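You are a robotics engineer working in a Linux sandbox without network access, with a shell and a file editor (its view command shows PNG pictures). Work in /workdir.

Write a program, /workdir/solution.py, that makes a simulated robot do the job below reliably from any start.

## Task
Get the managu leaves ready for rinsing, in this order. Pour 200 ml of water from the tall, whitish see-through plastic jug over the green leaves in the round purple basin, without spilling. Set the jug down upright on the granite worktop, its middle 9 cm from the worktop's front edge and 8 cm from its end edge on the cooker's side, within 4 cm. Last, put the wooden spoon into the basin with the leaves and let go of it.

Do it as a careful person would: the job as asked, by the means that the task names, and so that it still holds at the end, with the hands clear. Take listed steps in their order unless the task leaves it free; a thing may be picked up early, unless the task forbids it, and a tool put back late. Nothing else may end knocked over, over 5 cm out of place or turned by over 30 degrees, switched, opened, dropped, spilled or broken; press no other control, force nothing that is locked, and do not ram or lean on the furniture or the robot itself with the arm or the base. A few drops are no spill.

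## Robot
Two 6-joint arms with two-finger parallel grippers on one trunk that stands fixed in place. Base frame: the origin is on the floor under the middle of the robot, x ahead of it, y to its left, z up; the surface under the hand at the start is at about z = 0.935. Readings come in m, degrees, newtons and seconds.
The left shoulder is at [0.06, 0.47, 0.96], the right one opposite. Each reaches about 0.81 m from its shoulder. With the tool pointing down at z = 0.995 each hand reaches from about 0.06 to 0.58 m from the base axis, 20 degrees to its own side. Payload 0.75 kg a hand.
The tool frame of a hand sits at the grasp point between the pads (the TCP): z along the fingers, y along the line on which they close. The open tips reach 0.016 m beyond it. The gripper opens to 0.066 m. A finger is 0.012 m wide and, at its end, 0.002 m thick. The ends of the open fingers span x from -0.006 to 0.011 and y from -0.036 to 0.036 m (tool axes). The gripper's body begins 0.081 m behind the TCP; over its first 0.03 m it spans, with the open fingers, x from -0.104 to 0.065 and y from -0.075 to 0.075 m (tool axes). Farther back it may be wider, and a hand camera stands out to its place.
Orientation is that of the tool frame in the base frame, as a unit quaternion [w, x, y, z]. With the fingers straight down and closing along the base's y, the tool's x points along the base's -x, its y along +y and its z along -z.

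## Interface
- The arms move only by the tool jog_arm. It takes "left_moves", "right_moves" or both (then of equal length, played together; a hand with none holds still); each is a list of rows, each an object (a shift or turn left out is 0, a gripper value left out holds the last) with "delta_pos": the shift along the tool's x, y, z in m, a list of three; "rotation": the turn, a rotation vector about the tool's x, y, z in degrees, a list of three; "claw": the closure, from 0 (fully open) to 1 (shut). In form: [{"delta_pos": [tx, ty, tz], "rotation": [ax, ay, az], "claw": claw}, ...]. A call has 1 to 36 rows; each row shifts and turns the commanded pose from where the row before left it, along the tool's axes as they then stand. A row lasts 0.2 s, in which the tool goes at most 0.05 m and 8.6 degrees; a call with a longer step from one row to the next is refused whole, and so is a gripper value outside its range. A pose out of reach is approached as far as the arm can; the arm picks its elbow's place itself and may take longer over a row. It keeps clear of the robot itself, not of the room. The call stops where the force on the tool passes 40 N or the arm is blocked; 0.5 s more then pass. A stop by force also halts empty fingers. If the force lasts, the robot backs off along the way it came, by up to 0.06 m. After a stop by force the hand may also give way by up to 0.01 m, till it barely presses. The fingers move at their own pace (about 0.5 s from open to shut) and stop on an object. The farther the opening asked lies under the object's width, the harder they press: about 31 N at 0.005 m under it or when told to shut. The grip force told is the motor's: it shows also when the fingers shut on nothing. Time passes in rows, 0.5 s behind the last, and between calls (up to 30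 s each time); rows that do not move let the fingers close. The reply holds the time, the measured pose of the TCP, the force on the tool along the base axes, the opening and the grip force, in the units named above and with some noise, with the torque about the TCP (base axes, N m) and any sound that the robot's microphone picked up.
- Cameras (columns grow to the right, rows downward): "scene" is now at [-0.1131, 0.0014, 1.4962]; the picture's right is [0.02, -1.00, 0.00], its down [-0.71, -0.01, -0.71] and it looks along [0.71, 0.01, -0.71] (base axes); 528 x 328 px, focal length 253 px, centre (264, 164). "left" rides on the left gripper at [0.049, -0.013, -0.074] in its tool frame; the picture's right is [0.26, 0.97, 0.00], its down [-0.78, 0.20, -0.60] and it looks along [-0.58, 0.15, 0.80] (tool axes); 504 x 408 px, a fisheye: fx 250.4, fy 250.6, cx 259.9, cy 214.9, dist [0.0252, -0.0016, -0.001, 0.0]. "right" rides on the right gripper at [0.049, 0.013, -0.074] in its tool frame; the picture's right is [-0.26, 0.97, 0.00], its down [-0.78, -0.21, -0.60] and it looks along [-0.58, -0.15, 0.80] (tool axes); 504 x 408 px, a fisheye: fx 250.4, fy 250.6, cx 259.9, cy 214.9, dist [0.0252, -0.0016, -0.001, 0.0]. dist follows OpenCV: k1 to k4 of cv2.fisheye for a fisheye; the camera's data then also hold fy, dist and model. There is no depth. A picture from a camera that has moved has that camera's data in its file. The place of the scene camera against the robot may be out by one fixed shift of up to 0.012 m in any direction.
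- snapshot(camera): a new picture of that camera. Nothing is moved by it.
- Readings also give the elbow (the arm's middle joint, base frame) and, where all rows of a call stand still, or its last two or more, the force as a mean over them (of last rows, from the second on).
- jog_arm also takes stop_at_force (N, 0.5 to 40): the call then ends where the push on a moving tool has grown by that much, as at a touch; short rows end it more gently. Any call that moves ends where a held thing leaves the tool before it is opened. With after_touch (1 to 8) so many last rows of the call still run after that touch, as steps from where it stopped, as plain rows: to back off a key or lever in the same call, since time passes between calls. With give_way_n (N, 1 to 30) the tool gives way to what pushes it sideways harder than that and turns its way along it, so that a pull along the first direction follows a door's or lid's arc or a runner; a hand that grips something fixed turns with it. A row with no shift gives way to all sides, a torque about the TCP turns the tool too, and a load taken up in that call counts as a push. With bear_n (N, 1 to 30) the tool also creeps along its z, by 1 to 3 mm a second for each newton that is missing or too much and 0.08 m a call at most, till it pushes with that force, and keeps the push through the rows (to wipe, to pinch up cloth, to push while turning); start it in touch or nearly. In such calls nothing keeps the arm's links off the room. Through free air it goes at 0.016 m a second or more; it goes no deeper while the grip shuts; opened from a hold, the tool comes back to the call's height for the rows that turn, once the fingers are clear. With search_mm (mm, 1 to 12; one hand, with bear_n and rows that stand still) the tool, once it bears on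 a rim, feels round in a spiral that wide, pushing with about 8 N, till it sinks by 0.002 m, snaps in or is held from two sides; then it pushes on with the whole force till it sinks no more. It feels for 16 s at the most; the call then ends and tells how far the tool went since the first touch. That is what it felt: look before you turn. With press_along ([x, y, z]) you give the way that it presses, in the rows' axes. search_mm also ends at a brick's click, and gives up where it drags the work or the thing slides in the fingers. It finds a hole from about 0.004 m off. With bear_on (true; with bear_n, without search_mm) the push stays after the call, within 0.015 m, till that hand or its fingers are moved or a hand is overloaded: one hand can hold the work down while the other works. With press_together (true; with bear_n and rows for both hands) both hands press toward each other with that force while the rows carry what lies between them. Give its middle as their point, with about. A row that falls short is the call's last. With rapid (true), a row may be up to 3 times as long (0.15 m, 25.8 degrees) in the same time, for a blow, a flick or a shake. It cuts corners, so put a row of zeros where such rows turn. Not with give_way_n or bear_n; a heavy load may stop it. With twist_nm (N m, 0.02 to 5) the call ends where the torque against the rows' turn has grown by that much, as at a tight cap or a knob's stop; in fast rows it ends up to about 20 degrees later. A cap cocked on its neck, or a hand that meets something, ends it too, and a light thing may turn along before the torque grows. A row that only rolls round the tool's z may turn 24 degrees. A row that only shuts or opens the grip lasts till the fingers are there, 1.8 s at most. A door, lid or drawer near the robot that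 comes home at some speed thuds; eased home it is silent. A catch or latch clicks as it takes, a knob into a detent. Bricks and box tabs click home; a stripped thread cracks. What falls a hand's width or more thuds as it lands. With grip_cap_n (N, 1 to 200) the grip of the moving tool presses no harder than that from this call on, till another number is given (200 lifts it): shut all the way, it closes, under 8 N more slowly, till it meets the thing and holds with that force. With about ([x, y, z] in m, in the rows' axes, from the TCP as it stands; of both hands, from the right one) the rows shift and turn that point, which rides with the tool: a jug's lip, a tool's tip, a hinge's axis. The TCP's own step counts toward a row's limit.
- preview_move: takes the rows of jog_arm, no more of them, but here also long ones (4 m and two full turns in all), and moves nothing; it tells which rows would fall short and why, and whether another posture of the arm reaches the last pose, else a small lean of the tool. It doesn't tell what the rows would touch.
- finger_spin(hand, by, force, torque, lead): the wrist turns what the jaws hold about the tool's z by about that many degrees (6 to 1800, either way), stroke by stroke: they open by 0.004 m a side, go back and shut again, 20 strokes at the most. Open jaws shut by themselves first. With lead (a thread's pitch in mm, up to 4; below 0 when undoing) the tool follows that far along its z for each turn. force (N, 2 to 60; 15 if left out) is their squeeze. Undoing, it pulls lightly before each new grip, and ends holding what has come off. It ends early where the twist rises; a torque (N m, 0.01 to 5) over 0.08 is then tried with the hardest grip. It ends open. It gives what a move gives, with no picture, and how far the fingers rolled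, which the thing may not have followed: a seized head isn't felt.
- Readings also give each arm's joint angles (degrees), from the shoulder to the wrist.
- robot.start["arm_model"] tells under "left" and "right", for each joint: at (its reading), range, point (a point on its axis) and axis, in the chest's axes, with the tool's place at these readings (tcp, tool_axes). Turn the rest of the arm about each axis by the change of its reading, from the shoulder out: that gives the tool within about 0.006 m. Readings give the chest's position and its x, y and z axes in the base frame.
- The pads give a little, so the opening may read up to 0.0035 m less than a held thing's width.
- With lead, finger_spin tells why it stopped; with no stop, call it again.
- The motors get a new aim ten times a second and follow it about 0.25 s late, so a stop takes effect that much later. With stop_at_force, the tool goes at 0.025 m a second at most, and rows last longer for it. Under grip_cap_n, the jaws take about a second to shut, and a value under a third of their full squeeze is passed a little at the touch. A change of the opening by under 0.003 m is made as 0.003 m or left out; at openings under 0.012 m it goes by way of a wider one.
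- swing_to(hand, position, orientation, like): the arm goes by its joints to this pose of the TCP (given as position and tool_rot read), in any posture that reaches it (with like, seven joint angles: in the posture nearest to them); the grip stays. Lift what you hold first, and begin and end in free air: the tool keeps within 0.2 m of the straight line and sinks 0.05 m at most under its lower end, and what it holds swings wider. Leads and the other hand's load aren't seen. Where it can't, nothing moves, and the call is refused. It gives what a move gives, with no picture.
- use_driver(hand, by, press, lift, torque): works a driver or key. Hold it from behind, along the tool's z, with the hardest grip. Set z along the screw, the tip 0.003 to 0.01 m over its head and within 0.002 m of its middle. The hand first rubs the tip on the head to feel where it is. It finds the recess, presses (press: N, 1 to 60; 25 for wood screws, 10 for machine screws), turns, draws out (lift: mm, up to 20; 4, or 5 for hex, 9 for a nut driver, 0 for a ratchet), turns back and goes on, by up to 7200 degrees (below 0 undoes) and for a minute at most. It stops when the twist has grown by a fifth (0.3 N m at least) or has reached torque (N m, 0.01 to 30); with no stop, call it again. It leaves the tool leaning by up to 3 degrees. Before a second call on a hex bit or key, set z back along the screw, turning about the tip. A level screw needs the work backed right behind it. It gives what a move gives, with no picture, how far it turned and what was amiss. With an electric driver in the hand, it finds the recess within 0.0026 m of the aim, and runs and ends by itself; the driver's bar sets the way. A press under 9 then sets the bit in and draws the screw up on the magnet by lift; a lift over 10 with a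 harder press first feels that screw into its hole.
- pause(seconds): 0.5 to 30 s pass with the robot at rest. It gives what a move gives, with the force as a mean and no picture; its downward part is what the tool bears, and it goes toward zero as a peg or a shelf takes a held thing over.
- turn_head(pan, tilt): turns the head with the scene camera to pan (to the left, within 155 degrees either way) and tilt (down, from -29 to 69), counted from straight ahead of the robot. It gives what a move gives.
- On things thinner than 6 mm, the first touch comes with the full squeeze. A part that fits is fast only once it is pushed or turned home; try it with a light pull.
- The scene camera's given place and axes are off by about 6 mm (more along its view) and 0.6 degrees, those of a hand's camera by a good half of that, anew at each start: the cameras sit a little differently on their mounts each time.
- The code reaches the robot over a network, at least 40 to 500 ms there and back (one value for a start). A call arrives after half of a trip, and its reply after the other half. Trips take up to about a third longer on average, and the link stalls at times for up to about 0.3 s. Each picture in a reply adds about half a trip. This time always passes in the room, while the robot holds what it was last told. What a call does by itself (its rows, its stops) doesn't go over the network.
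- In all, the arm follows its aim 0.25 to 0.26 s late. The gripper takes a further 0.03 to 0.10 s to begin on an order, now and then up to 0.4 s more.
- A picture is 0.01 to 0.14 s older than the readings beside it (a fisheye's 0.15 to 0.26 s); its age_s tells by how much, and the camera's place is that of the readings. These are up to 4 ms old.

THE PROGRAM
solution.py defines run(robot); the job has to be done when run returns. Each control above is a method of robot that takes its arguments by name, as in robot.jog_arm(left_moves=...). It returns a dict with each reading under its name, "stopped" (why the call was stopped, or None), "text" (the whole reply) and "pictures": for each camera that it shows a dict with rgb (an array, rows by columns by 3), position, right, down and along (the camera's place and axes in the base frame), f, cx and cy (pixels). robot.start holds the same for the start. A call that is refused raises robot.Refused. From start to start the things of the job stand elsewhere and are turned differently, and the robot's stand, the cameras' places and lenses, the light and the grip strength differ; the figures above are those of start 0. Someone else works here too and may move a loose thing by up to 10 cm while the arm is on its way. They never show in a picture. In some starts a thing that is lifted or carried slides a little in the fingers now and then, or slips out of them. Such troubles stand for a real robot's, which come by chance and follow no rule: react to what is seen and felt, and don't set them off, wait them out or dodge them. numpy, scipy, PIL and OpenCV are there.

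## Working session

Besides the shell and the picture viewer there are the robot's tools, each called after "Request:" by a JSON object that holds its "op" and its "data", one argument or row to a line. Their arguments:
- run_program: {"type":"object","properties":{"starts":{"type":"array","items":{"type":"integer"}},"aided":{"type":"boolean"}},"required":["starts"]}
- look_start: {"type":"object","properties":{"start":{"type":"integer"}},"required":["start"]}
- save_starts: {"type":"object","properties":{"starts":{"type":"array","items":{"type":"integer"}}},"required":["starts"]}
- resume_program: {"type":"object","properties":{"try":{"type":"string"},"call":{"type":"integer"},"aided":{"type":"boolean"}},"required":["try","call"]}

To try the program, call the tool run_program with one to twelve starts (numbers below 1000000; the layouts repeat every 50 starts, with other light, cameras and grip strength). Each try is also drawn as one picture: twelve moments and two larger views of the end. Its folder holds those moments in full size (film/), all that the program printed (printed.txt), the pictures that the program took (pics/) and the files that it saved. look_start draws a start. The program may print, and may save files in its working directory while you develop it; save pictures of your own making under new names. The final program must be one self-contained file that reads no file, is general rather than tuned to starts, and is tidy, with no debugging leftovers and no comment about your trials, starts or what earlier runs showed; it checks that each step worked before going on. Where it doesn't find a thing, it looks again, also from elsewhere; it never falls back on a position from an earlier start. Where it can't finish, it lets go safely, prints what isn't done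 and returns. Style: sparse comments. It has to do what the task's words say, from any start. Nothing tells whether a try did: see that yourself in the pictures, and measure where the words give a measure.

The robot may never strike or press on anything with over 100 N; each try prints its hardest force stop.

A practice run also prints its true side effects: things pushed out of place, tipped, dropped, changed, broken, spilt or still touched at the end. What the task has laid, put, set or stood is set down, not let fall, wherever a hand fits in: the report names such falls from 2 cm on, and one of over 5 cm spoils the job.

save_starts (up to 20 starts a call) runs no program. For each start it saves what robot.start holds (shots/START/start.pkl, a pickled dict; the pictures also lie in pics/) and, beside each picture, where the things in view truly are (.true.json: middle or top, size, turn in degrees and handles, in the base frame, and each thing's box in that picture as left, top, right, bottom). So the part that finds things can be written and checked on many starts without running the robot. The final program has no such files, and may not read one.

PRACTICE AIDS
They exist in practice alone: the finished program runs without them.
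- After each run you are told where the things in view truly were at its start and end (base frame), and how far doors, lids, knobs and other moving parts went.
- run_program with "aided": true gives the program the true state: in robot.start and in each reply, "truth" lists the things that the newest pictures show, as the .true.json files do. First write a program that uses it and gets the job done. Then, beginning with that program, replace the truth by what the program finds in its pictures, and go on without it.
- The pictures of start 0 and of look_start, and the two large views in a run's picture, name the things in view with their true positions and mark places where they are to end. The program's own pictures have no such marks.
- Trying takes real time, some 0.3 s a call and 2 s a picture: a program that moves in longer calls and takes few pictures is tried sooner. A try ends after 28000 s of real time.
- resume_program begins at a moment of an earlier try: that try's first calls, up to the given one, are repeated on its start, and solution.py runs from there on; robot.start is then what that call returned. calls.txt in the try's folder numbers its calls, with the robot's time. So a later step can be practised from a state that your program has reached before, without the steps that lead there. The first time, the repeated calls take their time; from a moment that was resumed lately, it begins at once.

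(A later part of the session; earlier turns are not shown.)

View /workdir/runs/036_start43/film.png

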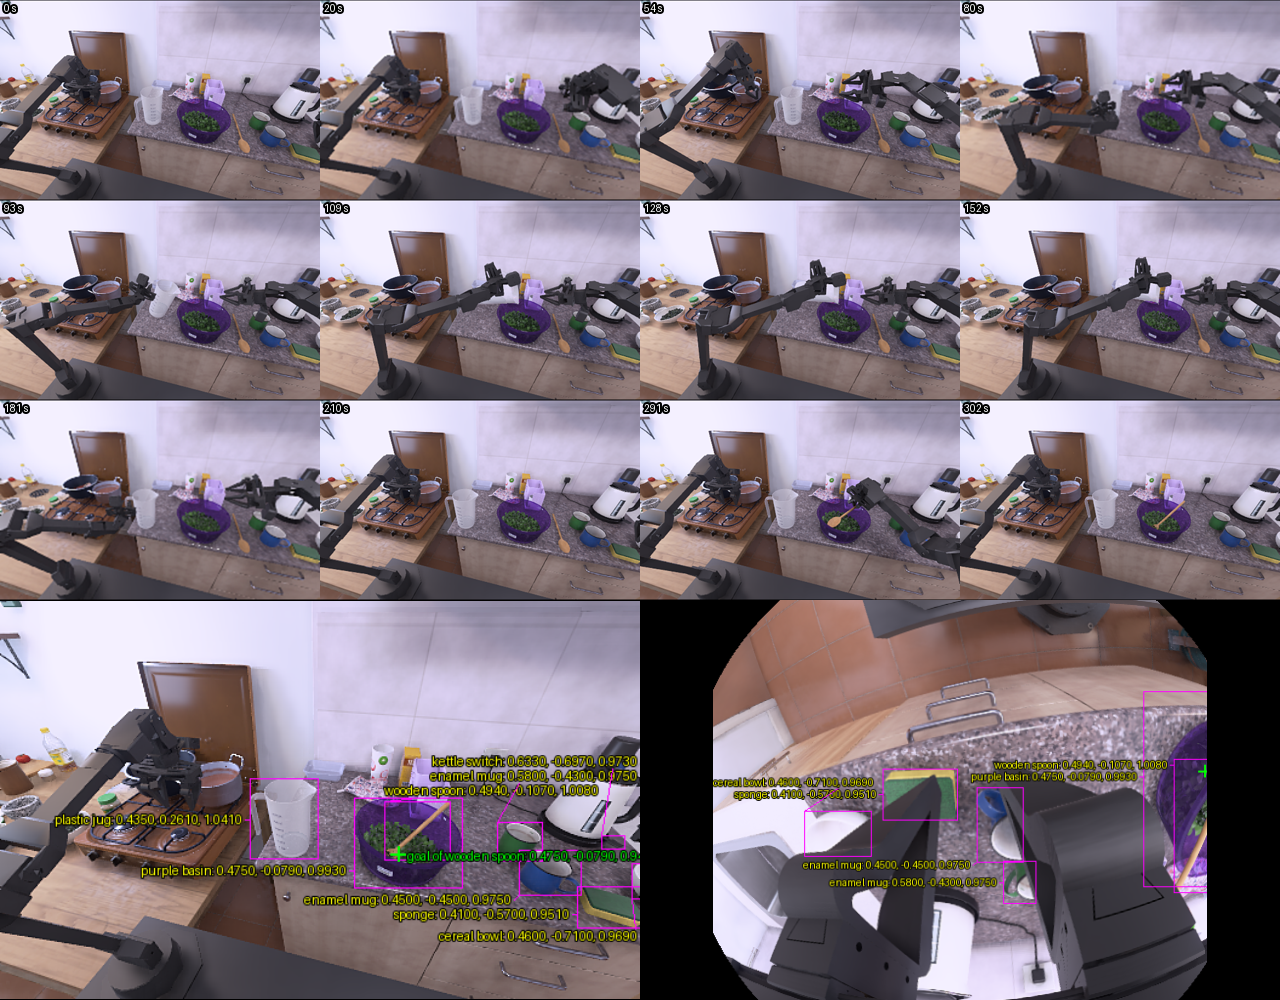

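Request:
{"op": "run_program", "data": {
  "starts": [45,46,47,48,49],
  "aided": false
}}

```text
start 45: the program ran to its end; ended at 474 s after 223 calls; force stops 0; side effects: none; picture: runs/037_start45/film.png
truly, at the start (base frame, m): plastic jug middle [0.472, 0.186, 1.041], turned 0.0 degrees; purple basin middle [0.462, -0.059, 0.993], turned -166.0 degrees; wooden spoon middle [0.542, -0.288, 0.943], turned 2.0 degrees; enamel mug middle [0.45, -0.45, 0.975], turned -140.0 degrees; sponge middle [0.41, -0.57, 0.951]; enamel mug middle [0.58, -0.43, 0.975], turned -60.0 degrees; cereal bowl middle [0.46, -0.71, 0.969], turned -180.0 degrees; kettle switch middle [0.633, -0.697, 0.973], turned to 0.0 degrees (shut 0.0, open 14.0)
truly, at the end (base frame, m): plastic jug middle [0.427, 0.263, 1.041], turned -81.0 degrees; purple basin middle [0.462, -0.059, 0.993], turned -166.0 degrees; wooden spoon middle [0.42, -0.059, 1.024], turned -1.0 degrees; enamel mug middle [0.45, -0.45, 0.975], turned -140.0 degrees; sponge middle [0.41, -0.57, 0.951]; enamel mug middle [0.58, -0.43, 0.975], turned -60.0 degrees; cereal bowl middle [0.46, -0.71, 0.969], turned -180.0 degrees
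truly, parts that move: kettle switch turns from 0 (shut) to 14 (open) degrees: 0 at the start, 0 to 0 on the way, 0 at the end; top counter drawer slides from 0 (shut) to 400 (open) mm: 0 at the start, 0 to 0 on the way, 0 at the end; kettle lid turns from 0 (shut) to 82 (open) degrees: -0 at the start, -0 to -0 on the way, -0 at the end
Setback: the spoon is not where it was.
Done: about 205 ml poured, the jug at its place, the spoon in the basin.

start 46: the program ran to its end; ended at 369 s after 191 calls; force stops 0; side effects: none; picture: runs/037_start46/film.png
truly, at the start (base frame, m): plastic jug middle [0.619, 0.247, 1.041], turned 44.0 degrees; purple basin middle [0.471, -0.034, 0.993], turned -177.0 degrees; granite worktop top [0.66, -0.18, 0.935], turned -180.0 degrees; wooden spoon middle [0.5, -0.25, 0.943], turned 180.0 degrees; sponge middle [0.41, -0.52, 0.951]; enamel mug middle [0.45, -0.4, 0.975], turned -140.0 degrees; cereal bowl middle [0.46, -0.66, 0.969], turned -180.0 degrees; enamel mug middle [0.58, -0.38, 0.975], turned -60.0 degrees; kettle switch middle [0.633, -0.647, 0.973], turned to 0.0 degrees (shut 0.0, open 14.0); kettle lid middle [0.731, -0.595, 1.15], turned to -0.0 degrees (shut 0.0, open 82.0)
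truly, at the end (base frame, m): plastic jug middle [0.434, 0.308, 1.041], turned -126.0 degrees; purple basin middle [0.471, -0.034, 0.993], turned -177.0 degrees; wooden spoon middle [0.5, -0.053, 1.022], turned 144.0 degrees; sponge middle [0.41, -0.52, 0.951]; enamel mug middle [0.45, -0.4, 0.975], turned -140.0 degrees; cereal bowl middle [0.46, -0.66, 0.969], turned -180.0 degrees; enamel mug middle [0.58, -0.38, 0.975], turned -60.0 degrees; kettle switch middle [0.633, -0.647, 0.973], turned to 0.0 degrees (shut 0.0, open 14.0); kettle lid middle [0.731, -0.595, 1.15], turned to -0.0 degrees (shut 0.0, open 82.0)
truly, parts that move: kettle switch turns from 0 (shut) to 14 (open) degrees: 0 at the start, 0 to 0 on the way, 0 at the end; kettle lid turns from 0 (shut) to 82 (open) degrees: -0 at the start, -0 to -0 on the way, -0 at the end; top counter drawer slides from 0 (shut) to 400 (open) mm: 0 at the start, 0 to 0 on the way, 0 at the end
Done: about 210 ml poured, the jug at its place, the spoon in the basin.

start 47: the program ran to its end; ended at 440 s after 188 calls; force stops 0; side effects: none; picture: runs/037_start47/film.png
truly, at the start (base frame, m): plastic jug middle [0.492, 0.318, 1.041], turned -164.0 degrees; purple basin middle [0.366, -0.018, 0.993], turned -160.0 degrees; wooden spoon middle [0.4, -0.25, 0.943], turned 180.0 degrees; enamel mug middle [0.35, -0.4, 0.975], turned -140.0 degrees; sponge middle [0.31, -0.52, 0.951]; enamel mug middle [0.48, -0.38, 0.975], turned -60.0 degrees; cereal bowl middle [0.36, -0.66, 0.969], turned -180.0 degrees; kettle switch middle [0.533, -0.647, 0.973], turned to 0.0 degrees (shut 0.0, open 14.0); kettle lid middle [0.631, -0.595, 1.15], turned to -0.0 degrees (shut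 0.0, open 82.0); kettle middle [0.63, -0.623, 1.049], turned -90.0 degrees; kettle base middle [0.63, -0.592, 0.946], turned -90.0 degrees; top counter drawer middle [0.487, -0.472, 0.765], slid to 0.0 (shut 0.0, open 0.4)
truly, at the end (base frame, m): plastic jug middle [0.335, 0.311, 1.041], turned -119.0 degrees; purple basin middle [0.366, -0.018, 0.993], turned -160.0 degrees; wooden spoon middle [0.362, 0.022, 1.023], turned -84.0 degrees; sponge middle [0.31, -0.52, 0.951]; enamel mug middle [0.35, -0.4, 0.975], turned -140.0 degrees; cereal bowl middle [0.36, -0.66, 0.969], turned -180.0 degrees; enamel mug middle [0.48, -0.38, 0.975], turned -60.0 degrees; kettle switch middle [0.533, -0.647, 0.973], turned to 0.0 degrees (shut 0.0, open 14.0); kettle lid middle [0.631, -0.595, 1.15], turned to -0.0 degrees (shut 0.0, open 82.0); kettle middle [0.63, -0.623, 1.049], turned -90.0 degrees; kettle base middle [0.63, -0.592, 0.946], turned -90.0 degrees; top counter drawer middle [0.487, -0.472, 0.765], slid to 0.0 (shut 0.0, open 0.4)
truly, parts that move: kettle switch turns from 0 (shut) to 14 (open) degrees: 0 at the start, 0 to 0 on the way, 0 at the end; kettle lid turns from 0 (shut) to 82 (open) degrees: -0 at the start, -0 to -0 on the way, -0 at the end; top counter drawer slides from 0 (shut) to 400 (open) mm: 0 at the start, 0 to 0 on the way, 0 at the end
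Setback: the spoon is not where it was.
Done: about 205 ml poured, the jug at its place, the spoon in the basin.

start 48: the program ran to its end; ended at 458 s after 193 calls; force stops 0; side effects: none; picture: runs/037_start48/film.png
truly, at the start (base frame, m): plastic jug middle [0.517, 0.233, 1.041], turned -150.0 degrees; purple basin middle [0.345, -0.091, 0.993], turned 95.0 degrees; wooden spoon middle [0.4, -0.3, 0.943], turned 180.0 degrees; enamel mug middle [0.35, -0.45, 0.975], turned -140.0 degrees; sponge middle [0.31, -0.57, 0.951]; enamel mug middle [0.48, -0.43, 0.975], turned -60.0 degrees; cereal bowl middle [0.36, -0.71, 0.969], turned -180.0 degrees; kettle lid middle [0.631, -0.645, 1.15], turned to -0.0 degrees (shut 0.0, open 82.0); kettle middle [0.63, -0.673, 1.049], turned -90.0 degrees; kettle base middle [0.63, -0.642, 0.946], turned -90.0 degrees; small burner cap middle [0.401, 0.738, 0.83], turned 180.0 degrees; top counter drawer middle [0.487, -0.522, 0.765], slid to 0.0 (shut 0.0, open 0.4)
truly, at the end (base frame, m): plastic jug middle [0.341, 0.257, 1.041], turned -127.0 degrees; purple basin middle [0.345, -0.091, 0.993], turned 95.0 degrees; granite worktop top [0.56, -0.23, 0.935], turned -180.0 degrees; wooden spoon middle [0.38, -0.109, 1.023], turned 156.0 degrees; enamel mug middle [0.35, -0.45, 0.975], turned -140.0 degrees; sponge middle [0.31, -0.57, 0.951]; enamel mug middle [0.48, -0.43, 0.975], turned -60.0 degrees; cereal bowl middle [0.36, -0.71, 0.969], turned -180.0 degrees; kettle lid middle [0.631, -0.645, 1.15], turned to -0.0 degrees (shut 0.0, open 82.0); kettle switch middle [0.533, -0.697, 0.973], turned to 0.0 degrees (shut 0.0, open 14.0); kettle middle [0.63, -0.673, 1.049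], turned -90.0 degrees; small burner cap middle [0.401, 0.738, 0.83], turned 180.0 degrees; kettle base middle [0.63, -0.642, 0.946], turned -90.0 degrees; top counter drawer middle [0.487, -0.522, 0.765], slid to 0.0 (shut 0.0, open 0.4); front right ring knob middle [0.267, 0.69, 0.767], turned to 0.0 degrees (shut 0.0, open 160.0)
truly, parts that move: kettle lid turns from 0 (shut) to 82 (open) degrees: -0 at the start, -0 to -0 on the way, -0 at the end; top counter drawer slides from 0 (shut) to 400 (open) mm: 0 at the start, 0 to 0 on the way, 0 at the end; front right ring knob turns from 0 (shut) to 160 (open) degrees: 0 at the start, 0 to 0 on the way, 0 at the end; kettle switch turns from 0 (shut) to 14 (open) degrees: 0 at the start, 0 to 0 on the way, 0 at the end
Setback: the right hand was stopped: stopped in row 6 (right hand): the held thing left the tool; the commanded pose is now the measured one.
Done: about 206 ml poured, the jug at its place, the spoon in the basin.

start 49: the program ran to its end; ended at 903 s after 374 calls; force stops 0; side effects: none; picture: runs/037_start49/film.png
truly, at the start (base frame, m): plastic jug middle [0.453, 0.339, 1.041], turned 8.0 degrees; purple basin middle [0.497, 0.085, 0.993], turned 94.0 degrees; granite worktop top [0.66, -0.13, 0.935], turned -180.0 degrees; wooden spoon middle [0.498, -0.147, 0.943], turned 163.0 degrees; sponge middle [0.41, -0.47, 0.951]; enamel mug middle [0.45, -0.35, 0.975], turned -140.0 degrees; cereal bowl middle [0.46, -0.61, 0.969], turned -180.0 degrees; enamel mug middle [0.58, -0.33, 0.975], turned -60.0 degrees; kettle switch middle [0.633, -0.597, 0.973], turned to 0.0 degrees (shut 0.0, open 14.0); kettle lid middle [0.731, -0.545, 1.15], turned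 to -0.0 degrees (shut 0.0, open 82.0)
truly, at the end (base frame, m): plastic jug middle [0.426, 0.355, 1.041], turned -45.0 degrees; purple basin middle [0.497, 0.085, 0.993], turned 94.0 degrees; granite worktop top [0.66, -0.13, 0.935], turned -180.0 degrees; wooden spoon middle [0.473, 0.052, 1.024], turned 47.0 degrees; sponge middle [0.41, -0.47, 0.951]; enamel mug middle [0.45, -0.35, 0.975], turned -140.0 degrees; cereal bowl middle [0.46, -0.61, 0.969], turned -180.0 degrees; enamel mug middle [0.58, -0.33, 0.975], turned -60.0 degrees; kettle switch middle [0.633, -0.597, 0.973], turned to 0.0 degrees (shut 0.0, open 14.0); kettle lid middle [0.731, -0.545, 1.15], turned to -0.0 degrees (shut 0.0, open 82.0)
truly, parts that move: kettle switch turns from 0 (shut) to 14 (open) degrees: 0 at the start, 0 to 0 on the way, 0 at the end; kettle lid turns from 0 (shut) to 82 (open) degrees: -0 at the start, -0 to -0 on the way, -0 at the end; top counter drawer slides from 0 (shut) to 400 (open) mm: 0 at the start, 0 to 0 on the way, 0 at the end
Setback: the spoon is out of reach.
Setback: the spoon is not where it was.
Setback: the right hand was stopped: stopped in row 5 (right hand): the held thing left the tool; the commanded pose is now the measured one.
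Setback: the fingers missed the spoon.
Done: about 211 ml poured, the jug at its place, the spoon in the basin.
```

View /workdir/runs/037_start49/film.png

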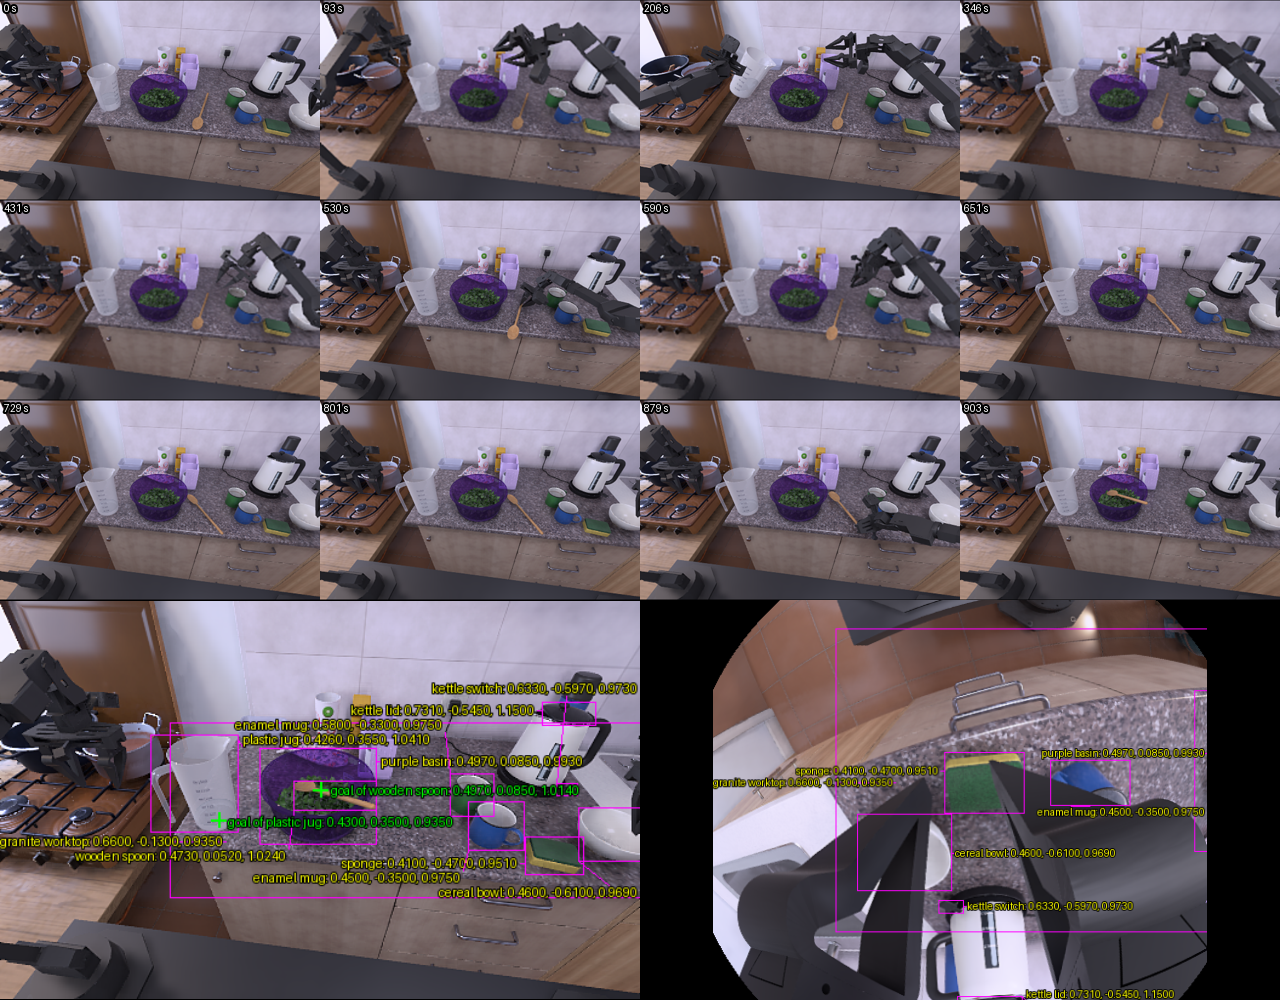

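View /workdir/runs/037_start48/film.png

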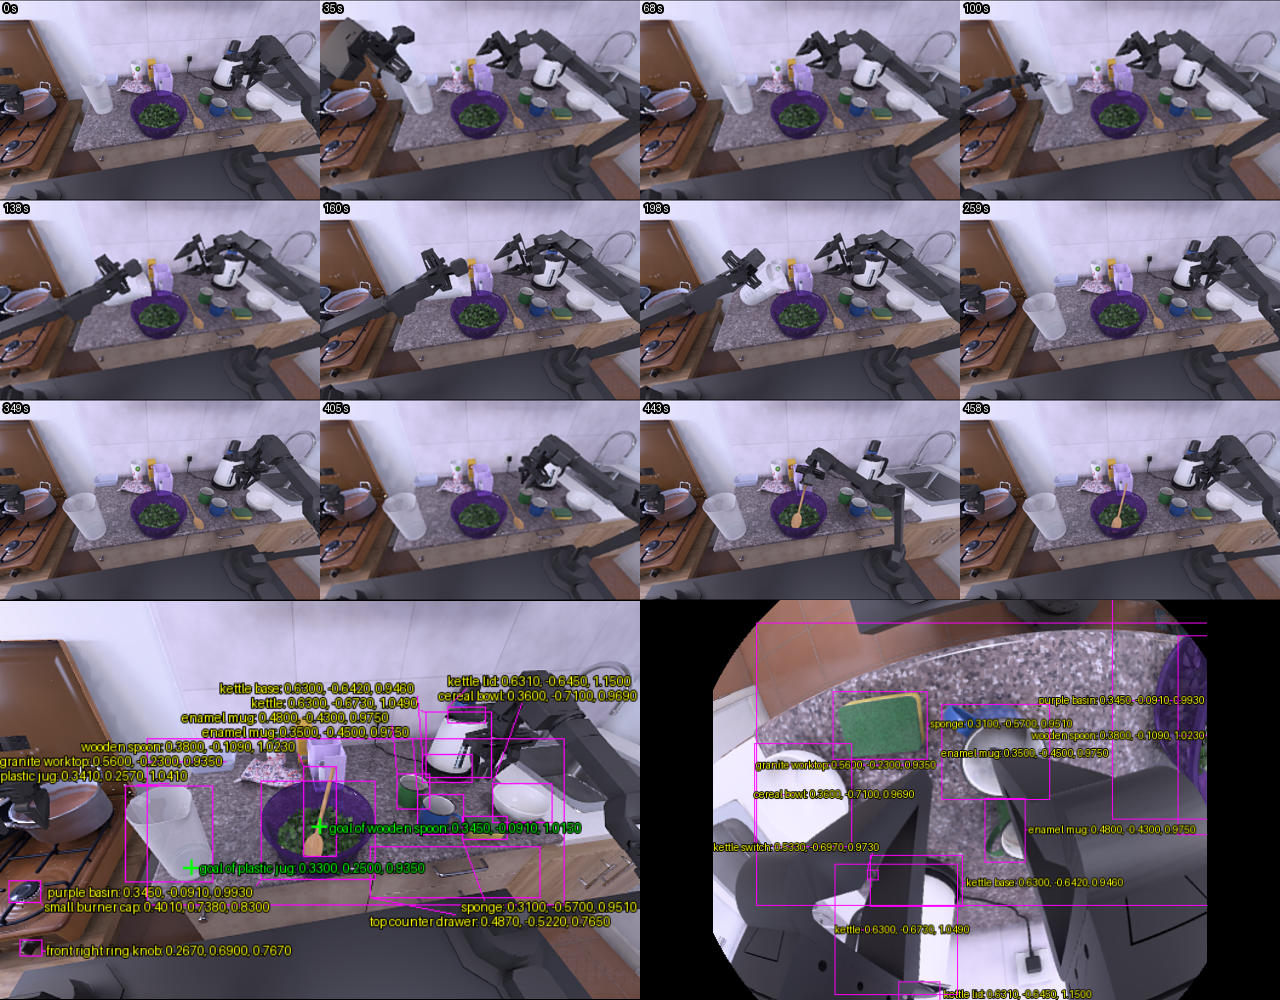

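```bash
cd /workdir; for s in 036_start40 036_start41 036_start42 036_start43 036_start44 037_start45 037_start46 037_start47 037_start48 037_start49; do echo == $s; cat runs/$s/printed.txt; ls runs/$s; done
```

```text
== 036_start40
Done: about 203 ml poured, the jug at its place, the spoon in the basin.
calls.txt
film
film.png
pics
printed.txt
solution.py
== 036_start41
Setback: the right hand was stopped: stopped in row 7 (right hand): the held thing left the tool; the commanded pose is now the measured one.
Done: about 209 ml poured, the jug at its place, the spoon in the basin.
calls.txt
film
film.png
pics
printed.txt
solution.py
== 036_start42
Done: about 207 ml poured, the jug at its place, the spoon in the basin.
calls.txt
film
film.png
pics
printed.txt
solution.py
== 036_start43
Done: about 214 ml poured, the jug at its place, the spoon in the basin.
calls.txt
film
film.png
pics
printed.txt
solution.py
== 036_start44
Done: about 207 ml poured, the jug at its place, the spoon in the basin.
calls.txt
film
film.png
pics
printed.txt
solution.py
== 037_start45
Setback: the spoon is not where it was.
Done: about 205 ml poured, the jug at its place, the spoon in the basin.
calls.txt
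film
film.png
pics
printed.txt
solution.py
== 037_start46
Done: about 210 ml poured, the jug at its place, the spoon in the basin.
calls.txt
film
film.png
pics
printed.txt
solution.py
== 037_start47
Setback: the spoon is not where it was.
Done: about 205 ml poured, the jug at its place, the spoon in the basin.
calls.txt
film
film.png
pics
printed.txt
solution.py
== 037_start48
Setback: the right hand was stopped: stopped in row 6 (right hand): the held thing left the tool; the commanded pose is now the measured one.
Done: about 206 ml poured, the jug at its place, the spoon in the basin.
calls.txt
film
film.png
pics
printed.txt
solution.py
== 037_start49
Setback: the spoon is out of reach.
Setback: the spoon is not where it was.
Setback: the right hand was stopped: stopped in row 5 (right hand): the held thing left the tool; the commanded pose is now the measured one.
Setback: the fingers missed the spoon.
Done: about 211 ml poured, the jug at its place, the spoon in the basin.
calls.txt
film
film.png
pics
printed.txt
solution.py
```

```bash
cd /workdir; for s in 036_start41 037_start48 037_start49; do echo == $s; grep -n -i -E "left the tool|thud|stopped" runs/$s/calls.txt | cut -c1-300; done; sed -n 225,300p runs/037_start49/calls.txt | cut -c1-200; ls runs/037_start49/film
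```

```text
== 036_start41
== 037_start48
== 037_start49
225 511.5 s jog_arm
226 512.6 s jog_arm
227 512.9 s snapshot
228 515.2 s jog_arm
229 521.9 s jog_arm
230 523.7 s jog_arm
231 525.0 s jog_arm
232 525.3 s snapshot
233 528.9 s jog_arm
234 530.2 s jog_arm
235 530.5 s snapshot
236 533.5 s jog_arm
237 535.1 s jog_arm
238 537.8 s jog_arm
239 539.0 s jog_arm
240 545.3 s jog_arm
241 546.3 s jog_arm
242 546.7 s snapshot
243 547.4 s snapshot
244 547.9 s snapshot
245 548.7 s snapshot
246 550.5 s jog_arm
247 554.9 s jog_arm
248 555.2 s snapshot
249 557.1 s snapshot
250 561.9 s jog_arm
251 562.2 s snapshot
252 567.4 s jog_arm
253 567.7 s snapshot
254 575.2 s jog_arm
255 575.6 s snapshot
256 590.4 s jog_arm
257 594.3 s jog_arm
258 596.1 s jog_arm
259 597.1 s jog_arm
260 598.3 s jog_arm
261 598.6 s snapshot
262 601.2 s jog_arm
263 601.5 s snapshot
264 603.9 s jog_arm
265 610.9 s jog_arm
266 612.7 s jog_arm
267 613.0 s snapshot
268 621.5 s jog_arm
269 628.6 s jog_arm
270 629.6 s jog_arm
271 630.7 s jog_arm
272 631.0 s snapshot
273 634.3 s jog_arm
274 636.3 s jog_arm
275 639.0 s jog_arm
276 641.0 s jog_arm
277 648.5 s jog_arm
278 649.5 s jog_arm
279 649.8 s snapshot
280 650.6 s snapshot
281 651.1 s snapshot
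282 651.9 s snapshot
283 654.2 s jog_arm
284 658.9 s jog_arm
285 659.2 s snapshot
286 661.6 s snapshot
287 665.3 s jog_arm
288 665.6 s snapshot
289 670.8 s jog_arm
290 671.1 s snapshot
291 679.1 s jog_arm
292 679.5 s snapshot
293 692.3 s jog_arm
294 698.1 s jog_arm
295 699.2 s jog_arm
296 700.4 s jog_arm
297 701.4 s jog_arm
298 701.7 s snapshot
299 704.3 s jog_arm
300 704.7 s snapshot
00_0s.png
01_93s.png
02_206s.png
03_346s.png
04_431s.png
05_530s.png
06_590s.png
07_651s.png
08_729s.png
09_801s.png
10_879s.png
11_903s.png
```

```bash
cd /workdir; python3 -c "
from PIL import Image
import glob
runs=['036_start40','036_start41','036_start42','036_start44','037_start45','037_start46','037_start47']
ims=[Image.open(f'runs/{r}/film.png').convert('RGB') for r in runs]
W=Image.new('RGB',(1280,1600))
for i,im in enumerate(ims):
    W.paste(im.crop((0,600,640,1000)),((i%2)*640,(i//2)*400))
W.save('dev/ends_final.png')
"
```

```text
(no output)
```

View /workdir/dev/ends_final.png

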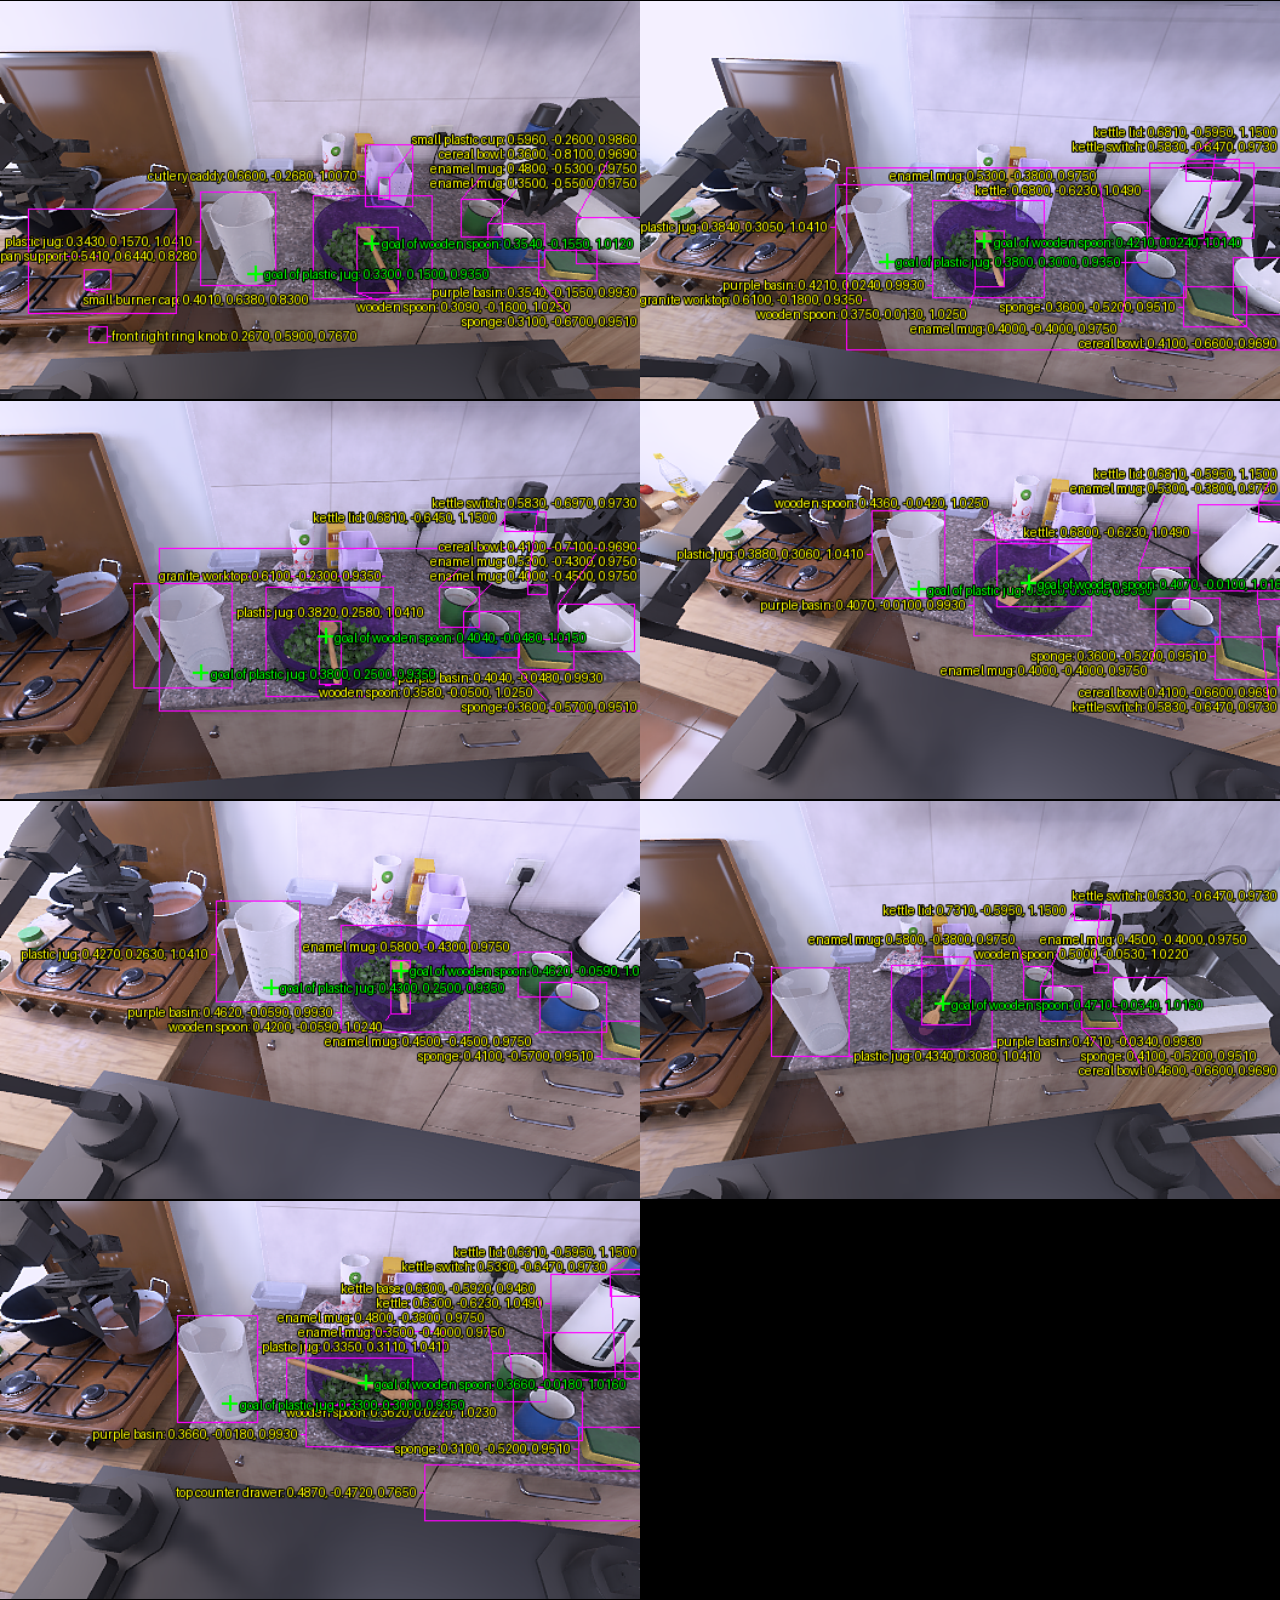

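```bash
cd /workdir; ls runs/037_start49/pics | tr '\n' ' '; echo; grep -n "class \|    def \|^def " solution.py | sed -n 1,200p
```

```text
000_left.json 000_left.png 000_right.json 000_right.png 000_scene.json 000_scene.png 001_scene.json 001_scene.png 004_right.json 004_right.png 007_right.json 007_right.png 009_right.json 009_right.png 012_right.json 012_right.png 014_right.json 014_right.png 018_left.json 018_left.png 021_left.json 021_left.png 023_left.json 023_left.png 026_left.json 026_left.png 028_left.json 028_left.png 031_left.json 031_left.png 034_scene.json 034_scene.png 036_left.json 036_left.png 037_right.json 037_right.png 041_left.json 041_left.png 043_left.json 043_left.png 044_right.json 044_right.png 046_scene.json 046_scene.png 050_right.json 050_right.png 052_right.json 052_right.png 055_right.json 055_right.png 057_right.json 057_right.png 063_right.json 063_right.png 081_left.json 081_left.png 083_left.json 083_left.png 086_left.json 086_left.png 087_right.json 087_right.png 088_right.json 088_right.png 089_scene.json 089_scene.png 092_right.json 092_right.png 095_right.json 095_right.png 097_right.json 097_right.png 099_right.json 099_right.png 102_right.json 102_right.png 104_right.json 104_right.png 106_right.json 106_right.png 108_right.json 108_right.png 112_right.json 112_right.png 116_right.json 116_right.png 118_scene.json 118_scene.png 123_scene.json 123_scene.png 125_right.json 125_right.png 126_scene.json 126_scene.png 128_right.json 128_right.png 129_scene.json 129_scene.png 131_right.json 131_right.png 133_scene.json 133_scene.png 134_right.json 134_right.png 136_scene.json 136_scene.png 137_right.json 137_right.png 139_scene.json 139_scene.png 140_right.json 140_right.png 142_scene.json 142_scene.png 143_right.json 143_right.png 145_scene.json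 145_scene.png 146_right.json 146_right.png 147_scene.json 147_scene.png 149_right.json 149_right.png 150_scene.json 150_scene.png 152_right.json 152_right.png 153_scene.json 153_scene.png 155_right.json 155_right.png 156_scene.json 156_scene.png 158_right.json 158_right.png 159_scene.json 159_scene.png 161_right.json 161_right.png 162_scene.json 162_scene.png 164_right.json 164_right.png 165_right.json 165_right.png 166_scene.json 166_scene.png 168_right.json 168_right.png 169_right.json 169_right.png 171_scene.json 171_scene.png 174_right.json 174_right.png 176_right.json 176_right.png 178_right.json 178_right.png 181_right.json 181_right.png 187_left.json 187_left.png 190_left.json 190_left.png 192_left.json 192_left.png 194_left.json 194_left.png 198_scene.json 198_scene.png 199_scene.json 199_scene.png 202_right.json 202_right.png 203_scene.json 203_scene.png 205_right.json 205_right.png 207_right.json 207_right.png 209_right.json 209_right.png 212_scene.json 212_scene.png 213_scene.json 213_scene.png 216_right.json 216_right.png 217_scene.json 217_scene.png 219_right.json 219_right.png 221_right.json 221_right.png 223_right.json 223_right.png 230_right.json 230_right.png 236_scene.json 236_scene.png 237_scene.json 237_scene.png 240_right.json 240_right.png 241_scene.json 241_scene.png 243_right.json 243_right.png 245_right.json 245_right.png 247_right.json 247_right.png 255_right.json 255_right.png 258_right.json 258_right.png 264_scene.json 264_scene.png 267_scene.json 267_scene.png 274_scene.json 274_scene.png 275_scene.json 275_scene.png 276_scene.json 276_scene.png 277_scene.json 277_scene.png 280_right.json 280_right.png 281_scene.json 281_scene.png 283_right.json 283_right.png 285_right.json 285_right.png 287_right.json 287_right.png 294_right.json 294_right.png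 296_right.json 296_right.png 300_scene.json 300_scene.png 305_scene.json 305_scene.png 312_scene.json 312_scene.png 313_scene.json 313_scene.png 314_scene.json 314_scene.png 315_scene.json 315_scene.png 318_right.json 318_right.png 319_scene.json 319_scene.png 321_right.json 321_right.png 323_right.json 323_right.png 325_right.json 325_right.png 332_right.json 332_right.png 334_right.json 334_right.png 344_scene.json 344_scene.png 345_scene.json 345_scene.png 348_right.json 348_right.png 349_scene.json 349_scene.png 351_right.json 351_right.png 353_right.json 353_right.png 355_right.json 355_right.png 361_right.json 361_right.png 364_right.json 364_right.png 373_scene.json 373_scene.png 374_scene.json 374_scene.png 377_right.json 377_right.png 378_scene.json 378_scene.png 380_right.json 380_right.png 382_right.json 382_right.png 384_right.json 384_right.png 391_right.json 391_right.png 394_right.json 394_right.png 399_scene.json 399_scene.png 403_scene.json 403_scene.png 409_scene.json 409_scene.png 410_scene.json 410_scene.png 
14:class Trouble(Exception):
20:def unit(v):
25:def rot(vec):
29:def rotvec(R):
33:def about(axis, angle):
44:def rx(angle):
48:def ry(angle):
52:def rz(angle):
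56:def heading(angle):
60:def azimuth(v):
64:def wrap(angle):
68:def frame(z, x):
75:def pose(p, R=np.eye(3)):
82:def inv(T):
86:def apply(T, points):
90:def shifted(T, by):
94:def nudged(T, x):
99:def between(A, B, step=0.02, turn=4.0):
108:def tilt_of(T):
112:def ring(radius, z, angles):
116:def grid(*axes):
128:def shoulder(side):
132:def links(side, q):
143:def forward(side, q):
147:def inverse(side, T):
162:def joint_margin(q):
173:class View:
176:    def __init__(self, data):
197:    def eye(self):
200:    def stretch(self, angle):
204:    def project(self, points):
211:    def rays(self, pixels):
221:    def hide(self, solids):
229:    def inside(self, pixels):
233:    def sample(self, image, pixels):
238:    def plan(self, xs, ys, z=TOP):
247:def speckles(view):
265:def common_rays(a, b):
281:class Calibration:
287:    def __init__(self, side, home, camera):
294:    def shift(self, x):
297:    def tool(self, q, x=None):
302:    def readings(self, T):
306:    def seat(self, x=None):
309:    def cameras(self, x):
314:    def place(self, view):
318:    def align(self, seen, known):
326:    def add(self, view):
341:    def solve(self):
346:        def misfit(u):
367:class Edges:
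370:    def __init__(self, points, tangents, outward, keep=slice(None)):
373:    def __add__(self, other):
376:    def pixels(self, view, T):
384:def edge_score(view, image, px, across, cap):
390:def find_edges(view, image, px, across, reach):
406:def agree(J, offsets, strength, prior, reach, starts):
421:def fit_edges(model, x, spread, reaches, starts=1):
443:def rigid(view, image, contrast, outline, placing, x):
461:def jug_radius(z):
465:def rim_points(angles):
469:def body_edges(eye, spout=True):
471:    def facing(angles):
489:def off_body(eye, points, gap=0.004):
496:def handle_line(count):
502:def handle_edges(eye):
513:def jug_edges(eye):
517:def round_edges(eye):
521:def standing(x):
525:def water_volume(T, level):
534:def water_level(T, volume):
540:def fit_standing(views, T, outline=jug_edges):
542:    def placing(y):
545:    def model(y):
553:def refit_standing(view, T):
555:    def placing(y):
558:    def model(y):
565:def fit_held(view, T):
567:    def placing(y):
570:    def model(y):
577:def find_held(view, T):
590:def capacity(T):
596:def tilt_to_keep(volume):
601:def shoreline(T, level):
613:def shore_points(T, level):
617:def water_edges(T, level):
624:def read_water(view, T, volumes):
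629:    def placing(y):
632:    def plumbed(y):
635:    def shore(y):
638:    def model(y):
655:def leeway(view, place):
660:def search_round(view, image, contrast, outline, xs, ys):
675:def basin_edges(eye):
682:def find_basin(view):
688:    def placing(y):
692:    def model(y):
698:def spot_jug(view, near=(0.48, 0.23), within=0.32):
705:def evidence(view, T, outline):
711:def find_jug(views, near):
722:def grainy(view):
732:def bare_worktop(views, fresh=4):
743:def find_corner(granite, contrast):
748:    def mean(i0, i1, j0, j1):
758:def spoon_mask(points):
770:def wood_at(view, points, corner):
778:def spoon_score(views, spoons, corner):
783:def fit_spoon(views, corner, spoon, spread, hinge=np.zeros(3)):
785:    def placing(x):
797:def shows_spoon(view, corner, spoon):
805:def lies_flat(spoon):
809:def find_spoon(views, corner):
831:def wood_in_basin(view, basin):
849:def claw(opening):
853:def finger_points(opening, side):
857:def hand_points(opening):
862:def ring_gap(points, middle, inner, outer, height):
868:def without_specks(mask, area):
873:def cloud_gap(points, cloud):
877:class Room:
883:    def __init__(self):
887:    def basin_gap(self, points):
890:    def wall_gap(self, points):
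897:    def in_basin(self, spoon):
900:    def jug_gap(self, points):
905:    def kitchen_gap(self, points):
912:    def gap(self, points):
917:    def gap_without_jug(self, points):
921:    def map_free(self, views):
930:    def low_gap(self, points):
938:    def low_hand_gap(self, points):
948:class Arm:
949:    def __init__(self, robot, side, room):
955:    def note(self, reply):
963:    def tool(self):
966:    def jog(self, rows, **options):
969:    def grip(self, opening):
972:    def follow(self, path, step=0.035, turn=7.0, rest=0):
997:    def line(self, *poses):
1001:    def move(self, *poses, **pace):
1004:    def settle(self, T, near=0.0015, tries=3):
1012:    def press_down(self, rows, force):
1015:    def body(self, q, opening=FULL_OPENING):
1021:    def free_air(self, points):
1024:    def clearance(self, q, gap=None, opening=FULL_OPENING):
1029:    def ease(self, poses, gap, opening=FULL_OPENING, ample=15):
1036:    def route(self, goal, clearance=None, margin=0.03):
1054:    def travel(self, goal, clearance=None, check=None, **pace):
1066:    def hooded(self, view):
1072:    def look(self, calibrate=False):
1078:    def viewpoints(self, target, eyes, above=(12, 26)):
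1086:    def watch(self, points, eyes, avoid=None):
1100:    def shade(self, q):
1105:    def unseen(self, what):
1110:    def visit(self, choices):
1117:    def survey(self, target, eyes, count):
1139:def backed(T, by):
1143:def coming_in(T, by=STAND_OFF):
1148:def handle_grip(lean):
1154:def rim_grip(angle, lean, flip):
1160:def spoon_grips():
1168:def pouring(spot, bearing, tilt):
1176:def lying(basin, bearing, roll):
1184:def jug_ease(room, jugs):
1189:def plan_pour(arm, room, grip):
1202:def taking_ease(arm, room, jugs, grip):
1209:def plan_carry(arm, room, start, ends, grip):
1233:def plan_turn(arm, room, places, worth):
1258:def reaching_ease(arm, room, T):
1267:def laying_ease(arm, room, grips):
1278:def picking_ease(arm, room, spoon, grips):
1284:def aloft(arm, spoon, height, pull, level):
1292:def plan_spoon_way(arm, room, start, end, grip):
1320:def plan_spoon(arm, room):
1355:def eyes_round(middle, radii, heights, bearings=range(0, 360, 30)):
1360:def apart(a, b):
1364:def tipped(jug, point, angle):
1370:class Job:
1373:    def __init__(self, robot):
1384:    def scene(self, find, what):
1394:    def search_jug(self):
1407:    def see_basin(self, view=None):
1417:    def check_basin(self):
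1423:    def look_round(self):
1425:        def find(view):
1437:    def measure_corner(self):
1448:    def measure_jug(self, count=3):
1462:    def fix_on_jug(self, count=3):
1474:    def watch_jug(self, jug):
1478:    def see_standing(self, off):
1487:    def check_jug(self):
1492:    def held(self):
1495:    def note_held(self, jug):
1498:    def see_held(self):
1506:    def check_hold(self):
1512:    def goal(self):
1516:    def goal_poses(self):
1520:    def rate_grips(self):
1528:        def rate(jugs):
1535:    def close_in(self, take, opening, stand_off):
```

```bash
cd /workdir; python3 -c "
from PIL import Image, ImageDraw
r='runs/037_start49/pics/'
names=['198_scene','236_scene','264_scene','267_scene','274_scene','300_scene','305_scene','312_scene','344_scene','373_scene','399_scene','403_scene']
W=Image.new('RGB',(3*528,4*328))
for i,n in enumerate(names):
    im=Image.open(r+n+'.png').convert('RGB'); ImageDraw.Draw(im).text((4,4),n,fill=(255,255,0))
    W.paste(im,((i%3)*528,(i//3)*328))
W.save('dev/s49.png')
"; sed -n 1700,1887p solution.py
```

```text
    def set_jug_down(self):
        left, room = self.left, self.room
        self.see_basin()
        goals = self.goal_poses()
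        ease = taking_ease(left, room, goals, self.jug_grip)
        goal = shifted(self.carry(shifted(goals[ease > min(0.8, ease.max() - 0.1)], HOVER * UP)), -HOVER * UP)
        self.watch_jug(goal)
        for height in (0.016, 0.01, -0.001):
            if not self.see_held():
                raise self.right.unseen("the jug in the hand")
            goal[:3, :3] = rz(azimuth(self.held[:3, 0]))
            left.move(shifted(goal, height * UP) @ self.jug_grip, step=0.004, turn=1, rest=3)
        self.see_held()
        if self.held[2, 3] > TOP + 0.008:
            left.move(shifted(left.tool, (TOP - self.held[2, 3]) * UP), step=0.004, rest=3)
        room.jug = goal
        self.leave_jug()

    def jug_in_place(self):
        self.measure_jug()
        return apart(apply(self.room.jug, JUG_MIDDLE), self.goal()) < 0.02

    def place_jug(self):
        if self.jug_grip is None and not self.jug_in_place():
            self.take_jug()
        if self.jug_grip is not None:
            self.set_jug_down()
        if not self.jug_in_place():
            raise Trouble("the jug does not stand at its place")
        self.left.travel(self.left.home)

    # ---- the spoon

    def measure_spoon(self):
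        right, room = self.right, self.room
        places = [[0.04, -0.21, 0], [0, 0, 0], [0.1, -0.3, 0], [-0.05, -0.15, 0]][int(self.spoon_in_basin()):]
        right.grip(FULL_OPENING)
        right.watch(room.basin + ring(BASIN_RIM, BASIN_HEIGHT, np.arange(0, 360, 30.0)),
                    eyes_round(room.basin, (0.2, 0.28), (0.3, 0.36)))
        self.see_basin(right.look(calibrate=True))
        views = right.calibration.views
        for place in room.basin + places:
            right.survey(place, eyes_round(place, *SPOON_EYES), 2)
            spoon = find_spoon(views[-3:], room.corner)
            if spoon is not None:
                right.watch(apply(spoon, SPOON_POINTS), eyes_round(spoon[:3, 3], *SPOON_EYES))
                right.look(calibrate=True)
                spoon = find_spoon(views[-4:], room.corner)
            if spoon is not None:
                room.spoon = spoon
                return room.map_free(views[-10:])
        raise Trouble("the spoon is not in sight")

    def low_clearance(self, q):
        def gap(points):
            return np.min([self.room.low_hand_gap(points), points[..., 2] - TOP, cloud_gap(points, spoon)], 0)

        spoon = apply(self.room.spoon, SPOON_POINTS)
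        return self.right.clearance(q, gap, SPOON_OPENING)

    def holds_spoon(self):
        return 0.005 < self.right.opening < 0.02

    def take_spoon(self, grip):
        right, room = self.right, self.room
        right.grip(SPOON_OPENING)
        right.travel(right.calibration.readings(backed(room.spoon @ grip, 0.055)), self.low_clearance)
        self.at_spoon = True
        for before in (0.05, 0.022):
            right.settle(backed(room.spoon @ grip, before), 0.002)
            view = right.look()
            seen = fit_spoon([view], room.corner, room.spoon, [0.015, 0.004, 0, 0, 0, 1.5], grip[:3, 3])
            # From so near, the spoon's place is uncertain along its length.
            spoon = seen @ pose(np.clip((inv(seen) @ room.spoon)[0, 3], -0.015, 0.015) * heading(0))
            if not shows_spoon(view, room.corner, seen) or apart(spoon[:3, 3], room.spoon[:3, 3]) > 0.025:
                raise Trouble("the spoon is not where it was")
            room.spoon = spoon
        take, self.spoon_laid = room.spoon @ grip, False
        if lies_flat(room.spoon):
            right.move(shifted(take, (0.006 + SPOON_OPENING / 2 * abs(take[2, 1])) * UP), step=0.005)
            right.press_down([{}] * 7 + [claw(0.02)] * 6 + [claw(0.014)] * 6 + [claw(0)] * 4, 3)
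        else:
            right.settle(backed(take, -np.clip(backed(take, -0.016)[2, 3] - TOP, 0, 0.008)), 0.002)
            right.grip(0)
        self.spoon_grip = grip if lies_flat(room.spoon) else inv(room.spoon) @ right.tool
        right.settle(shifted(take, LIFT), 0.008)
        if not self.holds_spoon():
            raise Trouble("the fingers missed the spoon")

    def lay_spoon(self, spoon):
        right, room = self.right, self.room
        ease, path = plan_spoon_way(right, room, right.tool @ inv(self.spoon_grip), shifted(spoon, LIFT), self.spoon_grip)
        if ease < 0:
            raise Trouble("there is no free way for the spoon")
        right.follow(path, step=0.018, turn=5)
        right.settle(shifted(spoon, 0.02 * UP) @ self.spoon_grip, 0.003)
        self.check_basin()
        right.move(shifted(spoon, (-0.001 if lies_flat(spoon) else 0.005) * UP) @ self.spoon_grip, step=0.005, rest=3)
        if not self.holds_spoon():
            raise Trouble("the spoon slipped out of the fingers")
        room.spoon, self.spoon_laid = spoon, True
        self.leave_spoon()

    def leave_spoon(self):
        right = self.right
        right.grip(0.026)
        self.spoon_grip = None
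        right.settle(backed(right.tool, 0.05), 0.015)
        self.at_spoon = False
        right.travel(right.home, self.low_clearance)

    def spoon_in_basin(self):
        self.see_basin()
        return self.scene(lambda view: wood_in_basin(view, self.room.basin), "the basin") > 8e-4

    def put_spoon_in(self):
        right, room = self.right, self.room
        for _ in range(4):
            better = None
            if self.spoon_grip is None:
                right.travel(right.home)
                if self.spoon_laid and self.spoon_in_basin():
                    return
                self.measure_spoon()
                if room.in_basin(room.spoon):
                    print("The spoon slipped out of the fingers and fell the last part of its way into the basin.")
                    return right.travel(right.home)
                grip, better = plan_spoon(right, room)
                if grip is None:
                    raise Trouble("the spoon is out of reach")
                self.take_spoon(grip)
            self.see_basin()
            ease, spoons = laying_ease(right, room, self.spoon_grip[None])
            self.lay_spoon(better if better is not None else spoons[0] if ease[0] > 0.03 else room.spoon)
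        raise Trouble("the spoon does not stay in the basin")

    # ---- when a step fails

    def recover(self):
        """End any flow, and draw back a hand that holds nothing."""
        if self.jug_grip is not None:
            self.left.grip(0)
            if 0.007 < self.left.opening < 0.026:
                self.tip_back()
            else:
                self.room.jug = pose(self.held[:3, 3] * [1, 1, 0] + TOP * UP)
                self.leave_jug()
        elif self.at_jug:
            self.leave_jug()
        self.jug_fixed = False
        if self.spoon_grip is not None:
            self.right.grip(0)
        if self.at_spoon and (self.spoon_grip is None or not self.holds_spoon()):
            self.leave_spoon()
        elif self.right.poor_eyes and self.room.basin is not None and not self.at_spoon:
            self.right.travel(self.right.home)

    def let_go(self):
        """Put down what is still held."""
        if self.jug_grip is not None:
            self.set_jug_down()
        if self.spoon_grip is not None:
            self.lay_spoon(self.room.spoon)


def run(robot):
    job = Job(robot)

    def attempt(step, times):
        for _ in range(times):
            try:
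                step()
                return True
            except (Trouble, robot.Refused, ValueError) as trouble:
                print(f"Setback: {trouble}.")
                if step != job.recover:
                    attempt(job.recover, 2)
        return False

    steps = [(job.look_round, "find the things"), (job.pour, "pour 200 ml of water over the leaves"),
             (job.place_jug, "set the jug down at its place"), (job.put_spoon_in, "put the spoon into the basin")]
    for k, (step, _) in enumerate(steps):
        if not attempt(step, ATTEMPTS):
            attempt(job.let_go, 3)
            print(f"Not done: {'; '.join(name for _, name in steps[k:])}. About {job.poured:.0f} ml were poured.")
            return
    print(f"Done: about {job.poured:.0f} ml poured, the jug at its place, the spoon in the basin.")
```

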